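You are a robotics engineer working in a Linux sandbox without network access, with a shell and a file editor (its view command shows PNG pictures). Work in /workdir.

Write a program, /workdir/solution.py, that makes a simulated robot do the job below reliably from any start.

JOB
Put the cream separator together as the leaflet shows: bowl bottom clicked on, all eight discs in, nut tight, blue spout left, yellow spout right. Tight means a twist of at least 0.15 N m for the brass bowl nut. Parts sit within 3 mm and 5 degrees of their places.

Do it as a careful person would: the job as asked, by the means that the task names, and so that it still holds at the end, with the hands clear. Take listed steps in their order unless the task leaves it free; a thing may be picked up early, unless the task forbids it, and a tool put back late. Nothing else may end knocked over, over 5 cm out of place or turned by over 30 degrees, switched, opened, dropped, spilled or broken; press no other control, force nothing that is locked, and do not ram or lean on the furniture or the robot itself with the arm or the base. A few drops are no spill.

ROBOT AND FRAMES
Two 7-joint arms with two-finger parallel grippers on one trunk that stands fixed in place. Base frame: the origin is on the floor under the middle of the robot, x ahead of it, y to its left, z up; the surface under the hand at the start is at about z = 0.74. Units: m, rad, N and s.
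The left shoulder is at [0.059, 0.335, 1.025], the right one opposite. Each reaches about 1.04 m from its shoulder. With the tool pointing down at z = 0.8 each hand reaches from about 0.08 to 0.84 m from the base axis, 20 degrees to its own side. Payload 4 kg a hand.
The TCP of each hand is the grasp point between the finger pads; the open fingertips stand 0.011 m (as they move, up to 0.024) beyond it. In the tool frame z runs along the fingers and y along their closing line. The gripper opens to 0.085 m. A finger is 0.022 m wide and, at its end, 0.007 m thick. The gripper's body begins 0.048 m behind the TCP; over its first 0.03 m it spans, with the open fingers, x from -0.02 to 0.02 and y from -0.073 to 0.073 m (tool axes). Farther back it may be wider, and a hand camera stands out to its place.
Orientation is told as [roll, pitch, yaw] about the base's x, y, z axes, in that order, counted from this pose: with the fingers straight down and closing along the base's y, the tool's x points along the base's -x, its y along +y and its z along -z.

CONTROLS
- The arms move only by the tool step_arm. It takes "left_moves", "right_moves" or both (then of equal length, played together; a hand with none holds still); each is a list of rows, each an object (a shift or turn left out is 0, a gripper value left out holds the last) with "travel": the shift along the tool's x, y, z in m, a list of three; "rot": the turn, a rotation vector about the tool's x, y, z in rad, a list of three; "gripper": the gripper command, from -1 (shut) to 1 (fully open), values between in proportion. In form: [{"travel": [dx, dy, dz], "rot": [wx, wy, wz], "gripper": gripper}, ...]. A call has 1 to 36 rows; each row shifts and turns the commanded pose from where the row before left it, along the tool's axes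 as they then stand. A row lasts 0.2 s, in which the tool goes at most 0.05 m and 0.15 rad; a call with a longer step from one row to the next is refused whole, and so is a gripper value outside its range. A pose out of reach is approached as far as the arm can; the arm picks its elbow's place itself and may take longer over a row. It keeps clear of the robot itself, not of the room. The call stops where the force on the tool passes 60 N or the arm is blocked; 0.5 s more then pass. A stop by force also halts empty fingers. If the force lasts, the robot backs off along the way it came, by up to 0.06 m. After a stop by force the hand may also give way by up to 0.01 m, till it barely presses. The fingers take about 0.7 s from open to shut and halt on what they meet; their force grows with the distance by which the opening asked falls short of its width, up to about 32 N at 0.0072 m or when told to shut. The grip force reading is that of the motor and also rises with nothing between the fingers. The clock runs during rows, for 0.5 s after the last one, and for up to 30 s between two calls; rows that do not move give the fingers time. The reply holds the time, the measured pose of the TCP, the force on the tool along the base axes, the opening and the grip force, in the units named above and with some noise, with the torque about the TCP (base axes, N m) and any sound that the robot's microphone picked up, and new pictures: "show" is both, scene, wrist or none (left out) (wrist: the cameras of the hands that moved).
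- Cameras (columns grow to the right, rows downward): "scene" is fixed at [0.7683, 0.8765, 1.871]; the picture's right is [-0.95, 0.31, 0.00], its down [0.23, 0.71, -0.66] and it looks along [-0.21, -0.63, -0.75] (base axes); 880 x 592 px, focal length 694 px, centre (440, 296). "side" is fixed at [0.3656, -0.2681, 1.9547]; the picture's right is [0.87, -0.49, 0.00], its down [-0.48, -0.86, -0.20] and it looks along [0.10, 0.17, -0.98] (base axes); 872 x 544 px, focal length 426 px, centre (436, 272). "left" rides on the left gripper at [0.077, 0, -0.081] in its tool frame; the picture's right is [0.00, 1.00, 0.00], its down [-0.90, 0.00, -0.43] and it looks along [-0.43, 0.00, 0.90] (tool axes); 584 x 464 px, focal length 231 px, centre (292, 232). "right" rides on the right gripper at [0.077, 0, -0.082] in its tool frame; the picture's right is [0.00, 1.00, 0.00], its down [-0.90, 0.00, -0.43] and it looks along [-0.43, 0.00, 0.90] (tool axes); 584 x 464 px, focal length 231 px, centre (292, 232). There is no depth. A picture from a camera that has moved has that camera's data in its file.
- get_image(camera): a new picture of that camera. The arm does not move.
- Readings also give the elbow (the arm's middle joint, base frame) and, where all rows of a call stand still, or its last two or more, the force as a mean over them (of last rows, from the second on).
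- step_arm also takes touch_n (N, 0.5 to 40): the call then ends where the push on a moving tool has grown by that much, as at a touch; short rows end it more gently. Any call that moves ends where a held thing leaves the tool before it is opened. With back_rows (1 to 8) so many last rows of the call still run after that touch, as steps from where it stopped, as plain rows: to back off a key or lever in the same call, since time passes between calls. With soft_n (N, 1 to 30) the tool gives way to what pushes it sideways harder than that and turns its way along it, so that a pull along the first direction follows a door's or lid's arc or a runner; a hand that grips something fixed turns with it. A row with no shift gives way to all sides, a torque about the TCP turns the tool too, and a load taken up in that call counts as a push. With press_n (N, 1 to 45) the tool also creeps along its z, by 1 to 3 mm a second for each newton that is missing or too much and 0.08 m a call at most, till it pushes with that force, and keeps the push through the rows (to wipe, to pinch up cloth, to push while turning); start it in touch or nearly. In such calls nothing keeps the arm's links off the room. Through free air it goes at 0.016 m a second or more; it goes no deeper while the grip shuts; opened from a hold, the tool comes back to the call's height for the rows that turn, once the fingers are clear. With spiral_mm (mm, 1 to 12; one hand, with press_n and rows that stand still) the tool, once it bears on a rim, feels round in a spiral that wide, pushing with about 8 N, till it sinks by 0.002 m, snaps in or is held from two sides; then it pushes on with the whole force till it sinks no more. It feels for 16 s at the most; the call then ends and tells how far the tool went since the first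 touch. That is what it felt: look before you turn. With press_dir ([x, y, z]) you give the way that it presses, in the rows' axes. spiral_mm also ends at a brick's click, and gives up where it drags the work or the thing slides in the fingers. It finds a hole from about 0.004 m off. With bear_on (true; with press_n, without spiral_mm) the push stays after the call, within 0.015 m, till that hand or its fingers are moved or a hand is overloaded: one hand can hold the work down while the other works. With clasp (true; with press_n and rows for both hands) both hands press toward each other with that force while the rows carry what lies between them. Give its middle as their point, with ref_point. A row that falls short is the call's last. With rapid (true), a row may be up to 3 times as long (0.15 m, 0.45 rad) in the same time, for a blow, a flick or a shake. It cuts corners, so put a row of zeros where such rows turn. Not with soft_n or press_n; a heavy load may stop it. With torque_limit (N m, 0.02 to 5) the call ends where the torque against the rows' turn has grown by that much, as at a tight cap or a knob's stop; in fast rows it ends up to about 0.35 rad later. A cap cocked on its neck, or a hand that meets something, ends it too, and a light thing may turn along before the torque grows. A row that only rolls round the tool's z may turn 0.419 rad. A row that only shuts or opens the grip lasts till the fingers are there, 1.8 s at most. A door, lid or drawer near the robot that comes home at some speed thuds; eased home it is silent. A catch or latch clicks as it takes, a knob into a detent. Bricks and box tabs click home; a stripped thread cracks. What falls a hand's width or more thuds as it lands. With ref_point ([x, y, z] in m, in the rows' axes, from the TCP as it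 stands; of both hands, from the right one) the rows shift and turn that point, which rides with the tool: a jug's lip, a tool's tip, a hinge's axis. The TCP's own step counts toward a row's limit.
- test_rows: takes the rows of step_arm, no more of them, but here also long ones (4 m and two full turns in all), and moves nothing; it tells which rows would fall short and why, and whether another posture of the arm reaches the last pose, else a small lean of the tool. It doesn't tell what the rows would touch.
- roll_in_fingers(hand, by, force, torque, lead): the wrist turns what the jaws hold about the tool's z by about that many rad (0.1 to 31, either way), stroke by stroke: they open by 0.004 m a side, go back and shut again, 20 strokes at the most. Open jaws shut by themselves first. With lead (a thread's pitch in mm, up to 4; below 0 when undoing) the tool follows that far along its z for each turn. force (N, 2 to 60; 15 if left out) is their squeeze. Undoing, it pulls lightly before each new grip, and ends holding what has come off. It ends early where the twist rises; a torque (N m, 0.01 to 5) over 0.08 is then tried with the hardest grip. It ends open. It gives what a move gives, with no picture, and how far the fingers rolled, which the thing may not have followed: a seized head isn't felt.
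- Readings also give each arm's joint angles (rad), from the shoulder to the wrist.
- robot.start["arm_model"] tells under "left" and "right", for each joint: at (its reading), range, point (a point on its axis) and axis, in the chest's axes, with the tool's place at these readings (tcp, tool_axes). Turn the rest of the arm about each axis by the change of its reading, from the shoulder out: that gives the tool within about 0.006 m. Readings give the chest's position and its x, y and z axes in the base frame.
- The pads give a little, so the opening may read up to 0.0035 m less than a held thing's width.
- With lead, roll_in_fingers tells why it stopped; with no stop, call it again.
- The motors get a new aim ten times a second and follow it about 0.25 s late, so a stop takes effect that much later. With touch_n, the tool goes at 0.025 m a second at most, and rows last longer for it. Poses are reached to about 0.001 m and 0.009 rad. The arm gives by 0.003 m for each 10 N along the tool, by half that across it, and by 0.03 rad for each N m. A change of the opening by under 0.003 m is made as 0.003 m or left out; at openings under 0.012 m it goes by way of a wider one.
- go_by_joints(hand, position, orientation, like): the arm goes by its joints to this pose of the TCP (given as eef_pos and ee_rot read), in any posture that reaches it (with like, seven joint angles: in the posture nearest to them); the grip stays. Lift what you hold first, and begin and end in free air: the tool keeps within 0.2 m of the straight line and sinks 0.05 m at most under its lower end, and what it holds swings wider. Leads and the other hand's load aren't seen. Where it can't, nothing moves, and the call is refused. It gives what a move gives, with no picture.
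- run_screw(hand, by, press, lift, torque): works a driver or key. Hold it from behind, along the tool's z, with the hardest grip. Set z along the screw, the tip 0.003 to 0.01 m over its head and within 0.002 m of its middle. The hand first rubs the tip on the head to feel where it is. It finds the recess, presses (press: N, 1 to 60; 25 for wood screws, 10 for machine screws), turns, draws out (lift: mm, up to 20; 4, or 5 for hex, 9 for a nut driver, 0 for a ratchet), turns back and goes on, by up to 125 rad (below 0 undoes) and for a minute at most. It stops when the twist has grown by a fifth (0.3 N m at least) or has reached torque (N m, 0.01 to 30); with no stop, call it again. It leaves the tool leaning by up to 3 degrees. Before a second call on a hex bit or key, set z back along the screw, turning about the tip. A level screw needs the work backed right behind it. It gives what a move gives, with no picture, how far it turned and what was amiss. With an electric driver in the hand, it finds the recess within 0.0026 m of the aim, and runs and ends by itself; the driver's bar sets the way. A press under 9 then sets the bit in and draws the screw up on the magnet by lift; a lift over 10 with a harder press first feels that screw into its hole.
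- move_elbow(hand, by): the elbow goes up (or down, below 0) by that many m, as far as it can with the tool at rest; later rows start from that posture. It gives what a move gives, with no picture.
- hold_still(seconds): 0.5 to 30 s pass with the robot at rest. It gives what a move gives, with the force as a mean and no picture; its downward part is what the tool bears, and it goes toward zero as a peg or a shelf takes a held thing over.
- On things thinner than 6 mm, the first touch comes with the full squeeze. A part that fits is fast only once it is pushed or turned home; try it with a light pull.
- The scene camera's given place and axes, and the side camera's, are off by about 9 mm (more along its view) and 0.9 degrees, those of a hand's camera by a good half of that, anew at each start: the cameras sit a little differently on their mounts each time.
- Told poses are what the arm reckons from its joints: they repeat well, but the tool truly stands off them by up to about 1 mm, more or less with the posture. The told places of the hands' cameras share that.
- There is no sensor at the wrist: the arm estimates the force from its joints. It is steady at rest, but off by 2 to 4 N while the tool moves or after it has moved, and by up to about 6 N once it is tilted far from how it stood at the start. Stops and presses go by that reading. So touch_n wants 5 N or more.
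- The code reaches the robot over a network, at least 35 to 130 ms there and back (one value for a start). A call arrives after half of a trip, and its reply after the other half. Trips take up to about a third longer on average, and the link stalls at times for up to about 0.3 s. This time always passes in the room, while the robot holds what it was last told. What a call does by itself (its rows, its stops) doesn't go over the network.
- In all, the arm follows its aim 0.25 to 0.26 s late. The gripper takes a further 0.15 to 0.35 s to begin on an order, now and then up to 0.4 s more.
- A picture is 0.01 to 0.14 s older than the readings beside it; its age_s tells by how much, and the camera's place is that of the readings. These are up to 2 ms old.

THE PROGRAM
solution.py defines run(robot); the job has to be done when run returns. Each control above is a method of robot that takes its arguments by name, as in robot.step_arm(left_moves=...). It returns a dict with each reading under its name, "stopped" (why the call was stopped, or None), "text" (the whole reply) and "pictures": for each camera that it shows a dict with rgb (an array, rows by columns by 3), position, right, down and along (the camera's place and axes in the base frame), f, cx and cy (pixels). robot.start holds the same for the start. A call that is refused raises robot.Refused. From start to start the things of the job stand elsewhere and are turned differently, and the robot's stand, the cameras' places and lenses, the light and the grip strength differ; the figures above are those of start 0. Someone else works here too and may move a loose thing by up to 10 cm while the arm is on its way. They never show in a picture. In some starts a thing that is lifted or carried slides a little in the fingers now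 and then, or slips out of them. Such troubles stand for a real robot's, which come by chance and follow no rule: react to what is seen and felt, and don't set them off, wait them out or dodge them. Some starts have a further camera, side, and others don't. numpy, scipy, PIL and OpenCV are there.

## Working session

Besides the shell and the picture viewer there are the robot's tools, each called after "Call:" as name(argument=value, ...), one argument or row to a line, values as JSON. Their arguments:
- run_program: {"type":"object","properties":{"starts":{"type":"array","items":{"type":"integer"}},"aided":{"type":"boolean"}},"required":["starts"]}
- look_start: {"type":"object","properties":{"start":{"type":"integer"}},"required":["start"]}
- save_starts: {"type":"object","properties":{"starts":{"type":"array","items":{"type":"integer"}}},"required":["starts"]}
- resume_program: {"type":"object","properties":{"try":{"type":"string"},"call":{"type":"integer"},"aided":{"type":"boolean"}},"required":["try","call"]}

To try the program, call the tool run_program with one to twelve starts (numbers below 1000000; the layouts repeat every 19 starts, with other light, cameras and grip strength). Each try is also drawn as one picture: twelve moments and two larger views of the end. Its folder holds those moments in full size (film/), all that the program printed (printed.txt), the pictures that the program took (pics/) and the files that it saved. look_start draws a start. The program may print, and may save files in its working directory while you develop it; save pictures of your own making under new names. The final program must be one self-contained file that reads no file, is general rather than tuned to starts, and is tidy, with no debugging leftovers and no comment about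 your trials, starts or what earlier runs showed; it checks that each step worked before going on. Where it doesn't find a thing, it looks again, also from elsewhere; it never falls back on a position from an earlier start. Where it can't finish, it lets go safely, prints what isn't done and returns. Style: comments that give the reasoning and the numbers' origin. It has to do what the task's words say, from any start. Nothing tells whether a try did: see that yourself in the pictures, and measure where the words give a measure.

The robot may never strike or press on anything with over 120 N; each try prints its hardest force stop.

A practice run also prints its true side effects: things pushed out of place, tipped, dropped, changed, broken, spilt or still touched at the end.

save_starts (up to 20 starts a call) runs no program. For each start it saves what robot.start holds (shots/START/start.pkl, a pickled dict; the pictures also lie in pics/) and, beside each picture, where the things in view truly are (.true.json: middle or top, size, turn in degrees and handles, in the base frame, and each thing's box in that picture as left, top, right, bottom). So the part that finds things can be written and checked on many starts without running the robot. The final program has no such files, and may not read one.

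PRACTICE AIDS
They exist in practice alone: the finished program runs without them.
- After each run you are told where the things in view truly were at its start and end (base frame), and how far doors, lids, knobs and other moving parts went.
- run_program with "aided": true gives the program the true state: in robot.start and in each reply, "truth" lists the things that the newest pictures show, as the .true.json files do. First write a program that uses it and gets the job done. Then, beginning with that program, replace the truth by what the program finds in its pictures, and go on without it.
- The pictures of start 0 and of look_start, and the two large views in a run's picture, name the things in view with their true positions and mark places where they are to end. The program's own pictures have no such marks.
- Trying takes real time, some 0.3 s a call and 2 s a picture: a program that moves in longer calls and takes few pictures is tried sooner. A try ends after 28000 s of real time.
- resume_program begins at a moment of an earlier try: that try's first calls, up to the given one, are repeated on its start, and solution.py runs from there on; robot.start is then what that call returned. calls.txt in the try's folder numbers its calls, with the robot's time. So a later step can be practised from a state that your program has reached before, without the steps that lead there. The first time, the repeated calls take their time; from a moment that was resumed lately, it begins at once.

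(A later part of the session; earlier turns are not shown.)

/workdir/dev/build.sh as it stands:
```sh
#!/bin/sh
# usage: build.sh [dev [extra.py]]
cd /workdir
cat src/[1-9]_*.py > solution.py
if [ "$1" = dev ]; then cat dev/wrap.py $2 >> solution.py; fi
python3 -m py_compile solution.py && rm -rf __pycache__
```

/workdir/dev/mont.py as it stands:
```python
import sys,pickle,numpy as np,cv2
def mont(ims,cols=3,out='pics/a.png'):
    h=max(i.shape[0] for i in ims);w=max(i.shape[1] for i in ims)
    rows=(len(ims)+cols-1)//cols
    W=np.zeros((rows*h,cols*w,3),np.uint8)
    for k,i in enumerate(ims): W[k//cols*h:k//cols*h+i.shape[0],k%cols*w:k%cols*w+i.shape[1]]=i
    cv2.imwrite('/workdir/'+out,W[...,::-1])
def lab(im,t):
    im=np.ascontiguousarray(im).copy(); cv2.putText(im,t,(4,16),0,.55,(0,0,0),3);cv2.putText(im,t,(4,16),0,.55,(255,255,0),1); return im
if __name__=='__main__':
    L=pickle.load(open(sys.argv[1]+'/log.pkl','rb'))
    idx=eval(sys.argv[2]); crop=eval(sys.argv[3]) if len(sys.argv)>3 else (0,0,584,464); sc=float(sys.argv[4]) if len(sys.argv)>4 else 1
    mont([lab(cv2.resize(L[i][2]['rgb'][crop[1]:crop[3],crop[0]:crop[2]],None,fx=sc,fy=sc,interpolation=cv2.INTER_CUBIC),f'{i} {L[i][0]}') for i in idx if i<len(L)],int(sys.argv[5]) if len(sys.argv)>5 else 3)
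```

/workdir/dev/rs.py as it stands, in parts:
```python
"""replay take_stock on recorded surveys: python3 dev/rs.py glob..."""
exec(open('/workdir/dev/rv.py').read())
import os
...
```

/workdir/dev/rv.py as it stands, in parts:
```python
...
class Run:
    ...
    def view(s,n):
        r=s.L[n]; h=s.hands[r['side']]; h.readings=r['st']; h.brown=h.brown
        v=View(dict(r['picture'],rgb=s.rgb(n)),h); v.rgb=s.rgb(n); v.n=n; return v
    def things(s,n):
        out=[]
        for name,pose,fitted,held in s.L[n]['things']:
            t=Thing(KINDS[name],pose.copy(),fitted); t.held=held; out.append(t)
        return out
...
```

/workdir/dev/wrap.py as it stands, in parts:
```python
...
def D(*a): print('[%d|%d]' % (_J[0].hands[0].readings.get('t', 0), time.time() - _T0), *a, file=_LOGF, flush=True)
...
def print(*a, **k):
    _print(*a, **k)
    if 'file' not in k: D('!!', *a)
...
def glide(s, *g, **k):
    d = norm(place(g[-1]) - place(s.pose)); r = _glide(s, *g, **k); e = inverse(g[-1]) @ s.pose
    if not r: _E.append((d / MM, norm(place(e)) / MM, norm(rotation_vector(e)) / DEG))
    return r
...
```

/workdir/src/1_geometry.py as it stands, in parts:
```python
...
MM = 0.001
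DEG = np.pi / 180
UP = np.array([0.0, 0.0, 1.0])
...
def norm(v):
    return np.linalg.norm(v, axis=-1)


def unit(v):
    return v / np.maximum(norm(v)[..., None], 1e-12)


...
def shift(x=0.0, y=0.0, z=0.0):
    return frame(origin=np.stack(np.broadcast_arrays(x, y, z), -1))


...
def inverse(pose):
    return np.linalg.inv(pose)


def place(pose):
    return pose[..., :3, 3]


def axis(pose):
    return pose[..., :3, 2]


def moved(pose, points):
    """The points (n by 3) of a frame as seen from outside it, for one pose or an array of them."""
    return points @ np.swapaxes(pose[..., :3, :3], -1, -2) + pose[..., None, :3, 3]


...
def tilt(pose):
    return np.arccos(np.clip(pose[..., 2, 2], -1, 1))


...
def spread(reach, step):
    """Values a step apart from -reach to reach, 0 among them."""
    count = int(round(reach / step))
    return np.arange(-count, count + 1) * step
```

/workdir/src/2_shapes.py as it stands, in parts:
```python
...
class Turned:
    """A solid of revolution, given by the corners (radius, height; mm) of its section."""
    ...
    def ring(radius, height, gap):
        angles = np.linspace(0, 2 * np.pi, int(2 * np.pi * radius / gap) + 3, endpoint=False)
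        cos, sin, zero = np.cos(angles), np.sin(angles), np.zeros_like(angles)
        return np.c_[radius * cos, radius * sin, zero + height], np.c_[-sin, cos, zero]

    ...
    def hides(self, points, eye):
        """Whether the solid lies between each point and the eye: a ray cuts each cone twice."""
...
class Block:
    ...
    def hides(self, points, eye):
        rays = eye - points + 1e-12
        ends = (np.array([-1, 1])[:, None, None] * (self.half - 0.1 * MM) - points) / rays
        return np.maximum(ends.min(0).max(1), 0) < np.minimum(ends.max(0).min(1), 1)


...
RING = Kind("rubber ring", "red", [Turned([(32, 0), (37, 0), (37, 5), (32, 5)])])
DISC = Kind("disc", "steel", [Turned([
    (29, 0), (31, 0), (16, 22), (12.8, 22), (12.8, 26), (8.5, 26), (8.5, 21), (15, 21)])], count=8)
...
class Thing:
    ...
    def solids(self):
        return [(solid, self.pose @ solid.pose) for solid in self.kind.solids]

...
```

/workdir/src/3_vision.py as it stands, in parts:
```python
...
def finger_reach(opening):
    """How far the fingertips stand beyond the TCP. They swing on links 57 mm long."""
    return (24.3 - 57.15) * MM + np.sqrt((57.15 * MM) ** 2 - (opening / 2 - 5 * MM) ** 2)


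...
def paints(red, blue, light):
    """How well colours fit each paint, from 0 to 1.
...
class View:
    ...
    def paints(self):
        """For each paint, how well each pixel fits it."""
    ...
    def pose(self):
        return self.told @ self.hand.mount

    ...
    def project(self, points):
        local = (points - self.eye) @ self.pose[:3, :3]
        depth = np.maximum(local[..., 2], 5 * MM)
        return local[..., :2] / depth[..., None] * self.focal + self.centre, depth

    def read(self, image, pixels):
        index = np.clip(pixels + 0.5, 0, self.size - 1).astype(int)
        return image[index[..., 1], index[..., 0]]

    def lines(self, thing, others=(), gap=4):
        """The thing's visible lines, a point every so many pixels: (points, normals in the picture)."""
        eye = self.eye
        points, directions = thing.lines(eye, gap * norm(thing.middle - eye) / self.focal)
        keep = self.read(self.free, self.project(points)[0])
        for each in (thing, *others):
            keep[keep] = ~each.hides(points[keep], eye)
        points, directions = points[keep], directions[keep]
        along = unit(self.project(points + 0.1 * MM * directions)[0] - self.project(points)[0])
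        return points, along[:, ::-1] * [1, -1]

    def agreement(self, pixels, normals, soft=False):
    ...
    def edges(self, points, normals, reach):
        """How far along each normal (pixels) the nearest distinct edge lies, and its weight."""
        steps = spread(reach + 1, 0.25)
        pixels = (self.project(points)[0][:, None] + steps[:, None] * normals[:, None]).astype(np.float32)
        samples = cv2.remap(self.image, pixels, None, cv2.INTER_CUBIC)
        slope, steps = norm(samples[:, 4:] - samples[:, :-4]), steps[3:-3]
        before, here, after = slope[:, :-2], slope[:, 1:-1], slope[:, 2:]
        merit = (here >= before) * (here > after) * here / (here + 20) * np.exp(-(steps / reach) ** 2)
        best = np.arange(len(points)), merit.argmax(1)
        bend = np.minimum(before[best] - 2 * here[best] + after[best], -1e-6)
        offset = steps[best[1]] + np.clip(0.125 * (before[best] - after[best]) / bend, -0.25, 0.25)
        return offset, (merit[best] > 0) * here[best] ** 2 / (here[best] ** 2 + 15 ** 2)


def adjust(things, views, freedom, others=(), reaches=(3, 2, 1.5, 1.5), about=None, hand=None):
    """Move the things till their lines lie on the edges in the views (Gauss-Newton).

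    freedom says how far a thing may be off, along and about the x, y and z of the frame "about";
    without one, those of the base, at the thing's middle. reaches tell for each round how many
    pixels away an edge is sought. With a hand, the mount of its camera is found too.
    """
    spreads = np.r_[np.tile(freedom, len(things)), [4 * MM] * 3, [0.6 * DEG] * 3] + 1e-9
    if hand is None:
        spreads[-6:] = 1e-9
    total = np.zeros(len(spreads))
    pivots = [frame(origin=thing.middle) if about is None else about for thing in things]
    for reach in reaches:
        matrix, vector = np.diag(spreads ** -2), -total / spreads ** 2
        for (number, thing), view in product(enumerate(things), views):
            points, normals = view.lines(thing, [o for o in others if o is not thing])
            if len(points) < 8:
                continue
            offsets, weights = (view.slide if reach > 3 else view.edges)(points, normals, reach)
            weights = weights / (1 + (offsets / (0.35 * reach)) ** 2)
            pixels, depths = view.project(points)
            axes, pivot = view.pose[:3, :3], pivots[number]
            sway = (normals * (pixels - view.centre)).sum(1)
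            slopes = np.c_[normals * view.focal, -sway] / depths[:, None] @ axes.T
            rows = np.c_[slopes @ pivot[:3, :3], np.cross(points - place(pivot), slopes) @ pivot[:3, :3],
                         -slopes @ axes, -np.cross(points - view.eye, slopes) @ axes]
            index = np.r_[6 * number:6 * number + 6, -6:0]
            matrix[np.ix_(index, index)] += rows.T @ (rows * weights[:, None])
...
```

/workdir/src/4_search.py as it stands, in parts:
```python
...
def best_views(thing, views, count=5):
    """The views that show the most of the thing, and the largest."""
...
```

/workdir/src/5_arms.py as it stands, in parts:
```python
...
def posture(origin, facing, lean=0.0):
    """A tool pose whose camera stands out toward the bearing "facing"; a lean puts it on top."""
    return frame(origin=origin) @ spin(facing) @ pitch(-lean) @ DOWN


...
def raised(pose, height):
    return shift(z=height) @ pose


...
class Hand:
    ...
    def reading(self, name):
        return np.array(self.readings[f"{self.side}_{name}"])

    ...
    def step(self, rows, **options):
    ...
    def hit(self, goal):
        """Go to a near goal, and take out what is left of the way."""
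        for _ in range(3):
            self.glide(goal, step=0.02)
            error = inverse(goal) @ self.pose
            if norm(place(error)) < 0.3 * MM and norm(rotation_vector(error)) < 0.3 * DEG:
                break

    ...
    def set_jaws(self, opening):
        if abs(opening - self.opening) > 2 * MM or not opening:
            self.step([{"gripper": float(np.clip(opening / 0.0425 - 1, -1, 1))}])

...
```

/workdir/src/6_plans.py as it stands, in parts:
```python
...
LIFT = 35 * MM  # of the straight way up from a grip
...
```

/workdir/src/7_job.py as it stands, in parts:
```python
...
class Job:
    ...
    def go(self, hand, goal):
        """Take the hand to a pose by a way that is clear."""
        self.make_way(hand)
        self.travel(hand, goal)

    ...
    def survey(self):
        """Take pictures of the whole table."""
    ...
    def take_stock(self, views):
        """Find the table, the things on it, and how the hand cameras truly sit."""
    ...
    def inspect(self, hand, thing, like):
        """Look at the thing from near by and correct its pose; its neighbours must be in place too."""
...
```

```bash
cd /workdir
cat > dev/x_disc.py <<'E'

def assemble(self):
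    self.take_stock(self.survey())
    discs = [t for t in self.scene.things if t.kind is DISC]
    for number, thing in enumerate(discs[:6]):
        hand = min(self.hands, key=lambda h: norm(thing.middle - h.shoulder))
        lean = (0, 0, 9)[number % 3]
        try:
            facing = np.arctan2(*(thing.middle - hand.shoulder)[1::-1])
            def tool(h): return posture(place(thing.pose) + h * MM * UP, facing, lean * DEG) @ shift(z=-finger_reach(25.6 * MM))
            self.inspect(hand, thing, tool(22))
            hand.set_jaws(0.04)
            self.go(hand, raised(tool(22), LIFT)); hand.hit(raised(tool(22), LIFT))
            out = []
            for h in (26.5, 25.5, 24.5, 23.5, 22.5, 21.5, 20.5):
                hand.hit(tool(h)); hand.set_jaws(0)
                out.append('%.1f:%.1f/%.0f' % (h + (place(hand.measured) - place(tool(h)))[2] / MM, hand.opening / MM, hand.reading('wrist_force')[2]))
                hand.set_jaws(0.04)
            D(hand.side, lean, *out)
            hand.hit(tool(24)); hand.set_jaws(0.029); out = []
            for h in (23, 22, 21, 20, 19):
                hand.step([{'travel': (inverse(hand.pose) @ raised(hand.pose, -MM))[:3, 3].tolist()}, {}, {}, {}])
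                out.append('%.1f/%.1f' % ((place(hand.measured) - place(tool(0)))[2] / MM, hand.reading('wrist_force')[2]))
            D('     press op %.1f' % (hand.opening / MM), *out)
            hand.set_jaws(0); D('     shut %.1f' % (hand.opening / MM)); hand.set_jaws(0.04)
            hand.glide(raised(tool(22), LIFT))
        except Trouble as e: D('trouble', e); hand.set_jaws(0.04); hand.glide(raised(hand.pose, LIFT))
Job.assemble = assemble
E
dev/build.sh dev dev/x_disc.py
```

```text
(no output)
```

Call:
run_program(
  starts=[38,34,37],
  aided=true,
)

```text
start 38: the program ran to its end; ended at 400 s after 291 calls; force stops 0; side effects: none; picture: runs/021_start38/film.png
truly, at the start (base frame, m): red rubber ring middle [0.745, 0.288, 0.742], turned -81.0 degrees; separator disc middle [0.444, -0.046, 0.753], turned 99.0 degrees; separator disc middle [0.454, 0.143, 0.753], turned -173.0 degrees; separator disc middle [0.426, 0.234, 0.753], turned -94.0 degrees; separator disc middle [0.494, 0.368, 0.753], turned 121.0 degrees; separator disc middle [0.542, -0.039, 0.753], turned -163.0 degrees; separator disc middle [0.54, 0.102, 0.753], turned -94.0 degrees; separator disc middle [0.523, 0.232, 0.753], turned -7.0 degrees; separator disc middle [0.619, 0.344, 0.753], turned -34.0 degrees; white top disc middle [0.772, 0.171, 0.758], turned -125.0 degrees; separator bowl hood middle [0.648, 0.144, 0.784], turned -91.0 degrees; blue skim spout middle [0.467, -0.339, 0.786], turned -112.0 degrees; yellow cream spout middle [0.504, -0.588, 0.756], turned -107.0 degrees; white float chamber middle [0.806, -0.314, 0.76], turned -18.0 degrees; red float middle [0.76, -0.12, 0.75], turned -51.0 degrees; steel milk tank middle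 [0.676, -0.552, 0.773], turned 87.0 degrees
truly, at the end (base frame, m): red rubber ring middle [0.745, 0.288, 0.742], turned -81.0 degrees; separator disc middle [0.444, -0.046, 0.753], turned 104.0 degrees; separator disc middle [0.455, 0.143, 0.753], turned -175.0 degrees; separator disc middle [0.426, 0.234, 0.753], turned -94.0 degrees; separator disc middle [0.499, 0.369, 0.753], turned 117.0 degrees; separator disc middle [0.543, -0.04, 0.753], turned -172.0 degrees; separator disc middle [0.543, 0.102, 0.753], turned -93.0 degrees; separator disc middle [0.524, 0.234, 0.753], turned -8.0 degrees; separator disc middle [0.619, 0.344, 0.753], turned -34.0 degrees; white top disc middle [0.772, 0.171, 0.758], turned -125.0 degrees; separator bowl hood middle [0.648, 0.144, 0.784], turned -91.0 degrees; blue skim spout middle [0.467, -0.339, 0.786], turned -112.0 degrees; yellow cream spout middle [0.504, -0.588, 0.756], turned -107.0 degrees; white float chamber middle [0.806, -0.314, 0.76], turned -18.0 degrees; red float middle [0.76, -0.12, 0.75], turned -51.0 degrees; steel milk tank middle [0.676, -0.552, 0.773], turned 87.0 degrees
The separator is put together.

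start 34: the program ran to its end; ended at 391 s after 298 calls; force stops 0; side effects: none; picture: runs/021_start34/film.png
truly, at the start (base frame, m): red rubber ring middle [0.633, 0.378, 0.742], turned -152.0 degrees; separator disc middle [0.36, 0.035, 0.753], turned 110.0 degrees; separator disc middle [0.355, 0.213, 0.753], turned -37.0 degrees; separator disc middle [0.364, 0.354, 0.753], turned 170.0 degrees; separator disc middle [0.455, 0.484, 0.753], turned 54.0 degrees; separator disc middle [0.456, 0.083, 0.753], turned -86.0 degrees; separator disc middle [0.456, 0.174, 0.753], turned -98.0 degrees; separator disc middle [0.449, 0.291, 0.753], turned -90.0 degrees; separator disc middle [0.448, 0.392, 0.753], turned -90.0 degrees; white top disc middle [0.667, 0.249, 0.758], turned -108.0 degrees; separator bowl hood middle [0.543, 0.235, 0.784], turned -90.0 degrees; blue skim spout middle [0.385, -0.203, 0.786], turned 87.0 degrees; yellow cream spout middle [0.404, -0.478, 0.756], turned -124.0 degrees; white float chamber middle [0.748, -0.093, 0.76], turned 148.0 degrees; red float middle [0.523, -0.208, 0.75], turned -115.0 degrees; steel milk tank middle [0.709, -0.329, 0.773], turned -17.0 degrees
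truly, at the end (base frame, m): red rubber ring middle [0.633, 0.378, 0.742], turned -152.0 degrees; separator disc middle [0.364, 0.031, 0.753], turned 112.0 degrees; separator disc middle [0.355, 0.213, 0.753], turned -45.0 degrees; separator disc middle [0.365, 0.354, 0.753], turned 167.0 degrees; separator disc middle [0.455, 0.484, 0.753], turned 54.0 degrees; separator disc middle [0.458, 0.082, 0.753], turned -86.0 degrees; separator disc middle [0.458, 0.174, 0.753], turned -97.0 degrees; separator disc middle [0.458, 0.291, 0.753], turned -73.0 degrees; separator disc middle [0.448, 0.392, 0.753], turned -90.0 degrees; white top disc middle [0.667, 0.249, 0.758], turned -108.0 degrees; separator bowl hood middle [0.543, 0.235, 0.784], turned -90.0 degrees; blue skim spout middle [0.385, -0.203, 0.786], turned 87.0 degrees; yellow cream spout middle [0.404, -0.478, 0.756], turned -124.0 degrees; white float chamber middle [0.748, -0.093, 0.76], turned 148.0 degrees; red float middle [0.523, -0.208, 0.75], turned -115.0 degrees; steel milk tank middle [0.709, -0.329, 0.773], turned -17.0 degrees
The separator is put together.

start 37: the program ran to its end; ended at 252 s after 178 calls; force stops 0; side effects: none; picture: runs/021_start37/film.png
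truly, at the start (base frame, m): red rubber ring middle [0.665, 0.502, 0.742], turned 60.0 degrees; separator disc middle [0.435, 0.138, 0.753], turned -39.0 degrees; separator disc middle [0.443, 0.249, 0.753], turned -95.0 degrees; separator disc middle [0.448, 0.331, 0.753], turned -94.0 degrees; separator disc middle [0.458, 0.425, 0.753], turned 130.0 degrees; separator disc middle [0.527, 0.115, 0.753], turned 91.0 degrees; separator disc middle [0.56, 0.237, 0.753], turned -95.0 degrees; separator disc middle [0.542, 0.322, 0.753], turned -102.0 degrees; separator disc middle [0.561, 0.428, 0.753], turned -92.0 degrees; white top disc middle [0.675, 0.31, 0.758], turned -71.0 degrees; separator bowl hood middle [0.775, 0.044, 0.784], turned -175.0 degrees; blue skim spout middle [0.488, -0.188, 0.786], turned -80.0 degrees; yellow cream spout middle [0.526, -0.381, 0.756], turned 32.0 degrees; white float chamber middle [0.86, -0.167, 0.76], turned -171.0 degrees; red float middle [0.699, -0.191, 0.75], turned 105.0 degrees; steel milk tank middle [0.78, -0.44, 0.773], turned 12.0 degrees
truly, at the end (base frame, m): red rubber ring middle [0.665, 0.502, 0.742], turned 60.0 degrees; separator disc middle [0.447, 0.088, 0.753], turned -39.0 degrees; separator disc middle [0.443, 0.249, 0.753], turned -95.0 degrees; separator disc middle [0.448, 0.331, 0.753], turned -94.0 degrees; separator disc middle [0.462, 0.425, 0.753], turned 125.0 degrees; separator disc middle [0.528, 0.114, 0.753], turned 87.0 degrees; separator disc middle [0.563, 0.236, 0.753], turned -92.0 degrees; separator disc middle [0.542, 0.322, 0.753], turned -102.0 degrees; separator disc middle [0.561, 0.428, 0.753], turned -92.0 degrees; white top disc middle [0.675, 0.31, 0.758], turned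 -71.0 degrees; separator bowl hood middle [0.775, 0.044, 0.784], turned -175.0 degrees; blue skim spout middle [0.488, -0.188, 0.786], turned -80.0 degrees; yellow cream spout middle [0.526, -0.381, 0.756], turned 32.0 degrees; white float chamber middle [0.86, -0.167, 0.76], turned -171.0 degrees; red float middle [0.699, -0.191, 0.75], turned 105.0 degrees; steel milk tank middle [0.78, -0.44, 0.773], turned 12.0 degrees
The separator is put together.
```

```bash
cd /workdir && for s in 38 34 37; do cut -d' ' -f2- runs/021_start$s/dev.txt | grep -v survey | cut -c1-140; done
```

```text
  inspect v14 err [-1.4 -0.9 -0. ] tilt 0.0/0
right 0 26.0:0.0/2 26.1:0.0/2 25.5:0.0/5 25.4:0.0/4 25.6:0.0/5 21.8:24.5/2 20.8:23.9/4
     press op 29.2 22.7/2.0 21.7/1.9 20.8/2.2 20.5/3.6 20.4/4.6
     shut 23.9
  inspect v15 err [-0.9 -0.9 -0. ] tilt 0.0/0
right 0 26.2:0.0/3 25.6:0.0/2 25.3:0.0/4 25.5:0.0/5 22.1:23.9/1 21.1:23.9/0 21.3:23.9/3
     press op 29.2 22.8/1.7 21.7/1.9 20.7/2.6 20.4/4.2 20.3/7.0
     shut 23.9
  inspect v16 err [-0.8  1.2 -0. ] tilt 0.0/0
left 9 27.9:0.0/2 25.0:23.6/0 24.2:23.9/-0 24.4:23.9/0 22.8:23.9/0 22.6:23.9/2 22.5:23.9/2
     press op 29.2 22.4/-0.3 21.3/-0.6 20.9/0.2 20.8/1.9 20.6/3.5
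     shut 23.9
  inspect v17 err [ 0.4  0.7 -0. ] tilt 0.0/0
left 0 26.9:0.0/1 26.0:0.0/2 26.1:0.0/4 22.8:25.2/0 22.1:25.2/-0 21.9:25.2/2 21.6:25.2/2
     press op 28.8 22.7/-1.1 21.7/-0.9 21.2/0.6 21.1/2.0 21.0/4.0
     shut 25.2
  inspect v18 err [-0.8  0.8 -0. ] tilt 0.0/0
left 0 26.1:0.0/-0 26.0:0.0/1 26.2:0.0/4 23.3:25.9/2 22.5:25.6/2 21.8:25.6/3 21.8:25.9/5
     press op 29.5 22.3/0.8 21.5/0.4 21.3/2.3 21.2/4.8 21.0/6.7
     shut 25.9
  inspect v19 err [-0.1  0.5 -0. ] tilt 0.0/0
left 9 27.6:0.0/4 27.5:0.0/5 24.4:23.9/1 23.2:23.9/1 22.4:23.9/3 22.3:23.9/3 22.3:23.9/4
     press op 29.2 22.3/0.2 21.3/0.7 20.5/1.4 20.4/3.3 20.2/5.7
     shut 23.9
!! The separator is put together.
  inspect v14 err [0.4 0.3 0. ] tilt 0.0/0
left 0 26.8:0.0/-1 25.9:0.0/-1 26.0:0.0/2 26.0:0.0/5 22.4:25.7/-2 21.7:25.7/-0 21.5:25.7/1
     press op 29.5 22.6/0.2 21.7/0.6 20.8/1.0 20.6/2.7 20.5/5.2
     shut 25.7
  inspect v15 err [ 0.5  0.5 -0. ] tilt 0.0/0
left 0 26.2:0.0/-1 25.9:0.0/2 25.9:0.0/4 23.0:25.1/0 22.1:24.8/-1 21.8:24.8/0 21.6:24.8/2
     press op 28.5 22.5/-0.3 21.9/-0.3 21.2/1.4 21.2/2.9 21.1/5.5
     shut 24.8
  inspect v16 err [ 0.1 -0.2 -0. ] tilt 0.0/0
left 9 27.7:0.0/2 27.6:0.0/2 27.3:0.0/7 23.2:23.9/-0 22.4:23.9/-1 22.4:23.9/-0 22.2:23.9/4
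     press op 29.1 22.3/-0.3 21.4/-0.7 20.9/1.2 20.8/2.3 20.7/4.5
     shut 23.9
  inspect v17 err [ 0.9  0.5 -0. ] tilt 0.0/0
left 0 26.2:0.0/1 26.0:0.0/0 26.1:0.0/3 25.9:0.0/5 22.8:25.1/-2 21.6:25.1/1 21.7:25.1/2
     press op 28.8 22.9/-1.0 21.9/0.2 21.0/1.0 20.9/2.9 20.8/5.0
     shut 25.1
  inspect v18 err [ 0.4  0.1 -0. ] tilt 0.0/0
left 0 26.0:0.0/1 26.1:0.0/0 25.9:0.0/6 23.7:24.8/1 22.5:23.9/-1 21.6:23.9/0 21.7:23.9/0
     press op 29.5 23.1/-1.2 21.9/-0.1 21.0/0.9 20.8/2.9 20.7/5.8
     shut 23.9
  inspect v19 err [ 0.6  0.5 -0. ] tilt 0.0/0
left 9 27.7:0.0/2 27.4:0.0/4 27.2:0.0/7 26.8:0.0/5 23.4:23.9/1 21.8:23.9/-1 21.4:23.9/2
     press op 29.1 22.7/0.1 21.6/0.7 20.6/-0.1 19.8/-0.1 19.6/1.9
     shut 23.9
!! The separator is put together.
  inspect v14 err [ 0.  -1.3  0. ] tilt 0.0/0
left 0 26.9:0.0/3 26.7:0.0/3 26.7:0.0/3 24.0:23.9/-0 22.5:23.9/-1 22.6:23.9/3 22.5:23.9/3
     press op 29.3 23.0/0.2 22.0/0.5 21.7/2.4 21.5/4.9 21.5/7.2
     shut 23.9
  inspect v15 err [-0.2 -1.5  0. ] tilt 0.0/0
left 0 26.9:0.0/2 26.6:0.0/3 26.7:0.0/5 23.6:25.6/-1 22.9:25.6/-0 22.7:25.6/3 22.3:25.6/3
     press op 29.5 23.1/-1.9 21.9/-1.1 21.7/1.9 21.5/4.2 21.1/6.5
     shut 25.6
  inspect v16 err [ 0.3 -0.6  0. ] tilt 0.0/0
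left 9 28.0:0.0/4 24.7:23.9/0 25.0:23.9/0 23.7:23.9/1 23.0:23.9/-0 22.9:23.9/2 22.8:23.9/6
     press op 29.3 22.4/-0.4 21.3/-1.1 21.0/2.0 21.0/4.0 20.9/4.4
     shut 23.9
trouble not where it was: disc
trouble not where it was: disc
trouble not where it was: disc
!! The separator is put together.
```

```bash
cd /workdir
ls runs/020_start34/film | head -20; python3 - <<'E'
import cv2,glob
fs=sorted(glob.glob('/workdir/runs/020_start34/film/*'))
im=cv2.imread(fs[2]); print(im.shape)
a=cv2.imread('/workdir/start0/pics/000_scene.png'); print(a.shape)
import numpy as np
ims=[cv2.resize(cv2.imread(f),(880,592)) for f in (fs[2],fs[3],fs[4])]+[a]
cv2.imwrite('/tmp/o.png',np.vstack([np.hstack(ims[:2]),np.hstack(ims[2:])]))
E
```

```text
00_0s.png
01_19s.png
02_40s.png
03_59s.png
04_94s.png
05_130s.png
06_163s.png
07_194s.png
08_233s.png
09_276s.png
10_328s.png
11_365s.png
(400, 640, 3)
(592, 880, 3)
```

View /tmp/o.png

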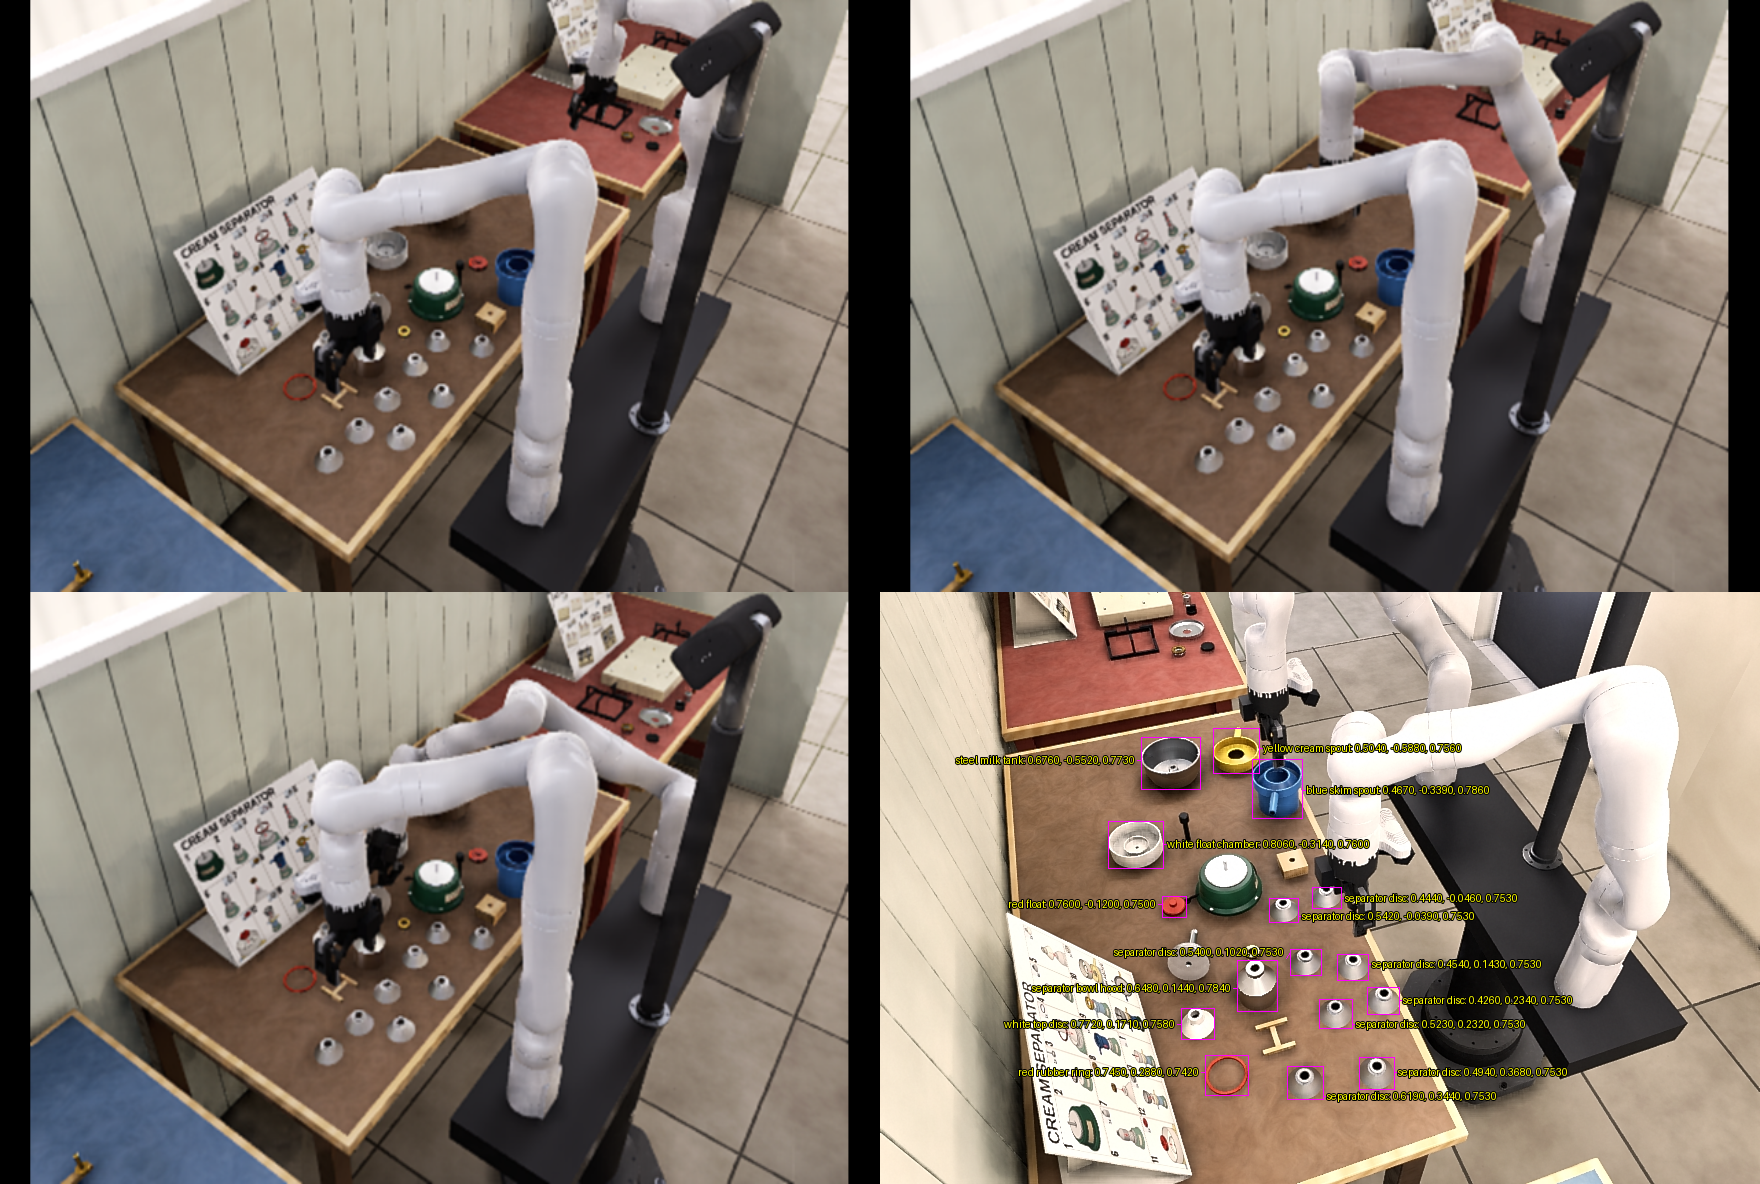

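```bash
cd /workdir && python3 - <<'E'
import re
p='src/3_vision.py'; s=open(p).read()
s=s.replace('''    def lines(self, thing, others=(), gap=4):
        """The thing's visible lines, a point every so many pixels: (points, normals in the picture)."""
        eye = self.eye
        points, directions = thing.lines(eye, gap * norm(thing.middle - eye) / self.focal)
        keep = self.read(self.free, self.project(points)[0])
        for each in (thing, *others):
            keep[keep] = ~each.hides(points[keep], eye)
        points, directions = points[keep], directions[keep]
        along = unit(self.project(points + 0.1 * MM * directions)[0] - self.project(points)[0])
        return points, along[:, ::-1] * [1, -1]
''','''    def visible(self, points, directions, things):
        """The points of lines that the things don't hide, and the lines' normals in the picture."""
        keep = self.read(self.free, self.project(points)[0])
        for thing in things:
            keep[keep] = ~thing.hides(points[keep], self.eye)
        points, directions = points[keep], directions[keep]
        along = unit(self.project(points + 0.1 * MM * directions)[0] - self.project(points)[0])
        return points, along[:, ::-1] * [1, -1]

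    def lines(self, thing, others=(), gap=4):
        """The thing's visible lines, a point every so many pixels."""
        gap = gap * norm(thing.middle - self.eye) / self.focal
        return self.visible(*thing.lines(self.eye, gap), [thing, *others])
''')
s=s.replace('''        return offset, (merit[best] > 0) * here[best] ** 2 / (here[best] ** 2 + 15 ** 2)
''','''        return offset, (merit[best] > 0) * here[best] ** 2 / (here[best] ** 2 + 15 ** 2)

    def band(self, points, normals):
        """As edges(), but for the middle of a red band within 9 mm."""
        pixels, depths = self.project(points)
        steps = np.outer(self.focal / depths, spread(9 * MM, 0.25 * MM))
        pixels = pixels[:, None] + steps[..., None] * normals[:, None]
        red = self.read(self.paints["red"], pixels).astype(float)
        whole = self.read(self.free, pixels).all(1) & (red.mean(1) > 0.12)
        return (red * steps).sum(1) / (red.sum(1) + 1e-6), 1.0 * whole

    def misses(self, thing, others, reach):
        """Points on the thing, their normals, how far along these they are seen, and how surely."""
        if thing.kind is RING:  # its edges lie too close together to be told apart
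            points, directions = Turned.ring(*RING.solids[0].corners.mean(0), 2 * MM)
            points, directions = moved(thing.pose, points), directions @ thing.pose[:3, :3].T
            points, normals = self.visible(points, directions, others)
            return points, normals, *self.band(points, normals)
        points, normals = self.lines(thing, others)
        if len(points) < 8:
            return points, normals, np.zeros(len(points)), np.zeros(len(points))
        return points, normals, *(self.slide if reach > 3 else self.edges)(points, normals, reach)
''')
s=s.replace('''            points, normals = view.lines(thing, [o for o in others if o is not thing])
            if len(points) < 8:
                continue
            offsets, weights = (view.slide if reach > 3 else view.edges)(points, normals, reach)
''','''            points, normals, offsets, weights = view.misses(thing, without(others, thing), reach)
''')
open(p,'w').write(s)
p='src/2_shapes.py'; s=open(p).read()
s=s.rstrip('\n')+'''


def without(things, thing):
    return [other for other in things if other is not thing]


'''
open(p,'w').write(s)
E
cat > /tmp/a.py <<'E'
exec(open('/workdir/dev/rv.py').read())
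def tr(R,n):
    t=[t for t in R.L[n]['truth'] if 'ring' in t['name']]; return t[0] if t else None
for run in ['020_start33','020_start35','020_start34','020_start36','020_start37','020_start38','018_start32']:
    R=Run(run); print(run)
    # survey
    n0=next(n for n,r in enumerate(R.L) if r['things']); T=R.things(n0); ring=[t for t in T if t.kind is RING][0]
    views=best_views(ring,[R.view(n) for n in range(14)],8); f=replace(ring)
    adjust([f],views,[3*MM,3*MM,5*MM,8*DEG,8*DEG,0],without(T,ring),(3,3,3,3,2))
    t=next(tr(R,v.n) for v in views if tr(R,v.n))
    print('  survey',(f.middle-t['centre'])/MM,'tilt %.1f/%d'%(tilt(f.pose)/DEG,t['tilt']))
    for n,r in enumerate(R.L):
        if any(x[0]=='rubber ring' and x[3] for x in r['things']) and tr(R,n):
            v=R.view(n); T=R.things(n); ring=[t for t in T if t.kind is RING][0]; f=replace(ring); t=tr(R,n)
            pads=v.tool@shift(z=finger_reach(v.opening)-5*MM)
            adjust([f],[v],[2*MM,.7*MM,MM,2*DEG,3*DEG,DEG],without(T,ring),(5,3,2,1.5,1.5),pads)
            print('  hand',n,(ring.middle-t['centre'])/MM,(f.middle-t['centre'])/MM,'tilt %.1f/%d'%(tilt(f.pose)/DEG,t['tilt']))
    ns=[n for n,r in enumerate(R.L) if r['by'].startswith('look_at<') and any(t[0]=='rubber ring' and t[2] for t in r['things'])][:2]
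    if run[:3]=='020' and ns:
        T=R.things(ns[0]); ring=[t for t in T if t.kind is RING][0]; t=tr(R,ns[0])
        for k in (ns[:1],ns[1:],ns):
            f=replace(ring); adjust([f],[R.view(n) for n in k],[2*MM,2*MM,3*MM,5*DEG,5*DEG,0],without(T,ring),(5,5,3,3,2))
            print('  seat',k,(f.middle-ring.middle)/MM,'tilt %.1f/%d'%(tilt(f.pose)/DEG,t['tilt']),'high at',int(np.arctan2(*-axis(f.pose)[1::-1])/DEG),'true off',(t['centre']-ring.middle)/MM)
E
python3 /tmp/a.py
```

```text
020_start33
  survey [-0.7  1.4 -0.1] tilt 9.4/8
  hand 26 [-0.2  1.3 -3.5] [-1.2  1.3  0.1] tilt 5.8/8
020_start35
  survey [ 1.3  0.3 -0.5] tilt 9.1/8
  hand 21 [-1.1  0.7 -4.5] [ 1.1 -0.1  0.8] tilt 3.0/7
020_start34
  survey [0.6 0.1 1.2] tilt 0.6/0
  hand 21 [ 3.1  0.4 -1.6] [ 0.6  0.9 -0.6] tilt 3.3/2
  hand 22 [ 1.6 -0.  -1.6] [ 1.1  0.1 -1.3] tilt 1.5/2
  seat [23] [-1.4  1.1  3.1] tilt 4.2/7 high at 139 true off [-2.   1.5  4.5]
  seat [24] [-2.4  1.4  3.4] tilt 5.7/7 high at 112 true off [-2.   1.5  4.5]
  seat [23, 24] [-2.   1.5  4.1] tilt 5.3/7 high at 134 true off [-2.   1.5  4.5]
020_start36
  survey [2.6 0.8 0.9] tilt 0.1/0
  hand 21 [ 4.8  0.6 -0.4] [2.6 1.  0.5] tilt 2.7/0
  hand 22 [ 3.3 -0.1 -0.2] [ 2.8 -0.3 -0.2] tilt 1.6/2
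020_start37
  survey [ 0.8 -0.6  1.5] tilt 0.4/0
  hand 21 [ 0.5 -0.5  0.4] [ 0.8 -0.4  1.1] tilt 0.6/0
  hand 22 [ 0.4 -1.3 -0.3] [-0.2 -0.8  0.4] tilt 0.8/0
  seat [23] [2.6 1.8 3.7] tilt 9.2/6 high at 29 true off [2.4 2.6 3.5]
  seat [24] [2.7 1.9 3.9] tilt 3.4/6 high at 82 true off [2.4 2.6 3.5]
  seat [23, 24] [2.1 1.8 4.8] tilt 8.0/6 high at 37 true off [2.4 2.6 3.5]
020_start38
  survey [ 0.1 -0.3 -0.1] tilt 0.5/0
  hand 21 [-0.5  0.6  0.4] [-1.   0.6  0.3] tilt 0.1/0
  hand 22 [0.5 1.4 0.1] [ 0.3  1.5 -0.5] tilt 0.3/0
  seat [23] [1.3 1.8 2. ] tilt 0.7/0 high at 153 true off [ 2.1  1.3 -0.5]
  seat [24] [1.2 1.2 1. ] tilt 2.5/0 high at 49 true off [ 2.1  1.3 -0.5]
  seat [23, 24] [1.4 1.6 1.4] tilt 0.2/0 high at 98 true off [ 2.1  1.3 -0.5]
018_start32
  survey [-0.7 -1.3 -0.6] tilt 9.5/8
  hand 19 [ 4.5  0.6 -2. ] [ 0.5 -0.1 -1.3] tilt 11.6/9
  hand 20 [ 0.5 -0.5  0.3] [ 0.1 -0.7 -0.6] tilt 1.2/3
```

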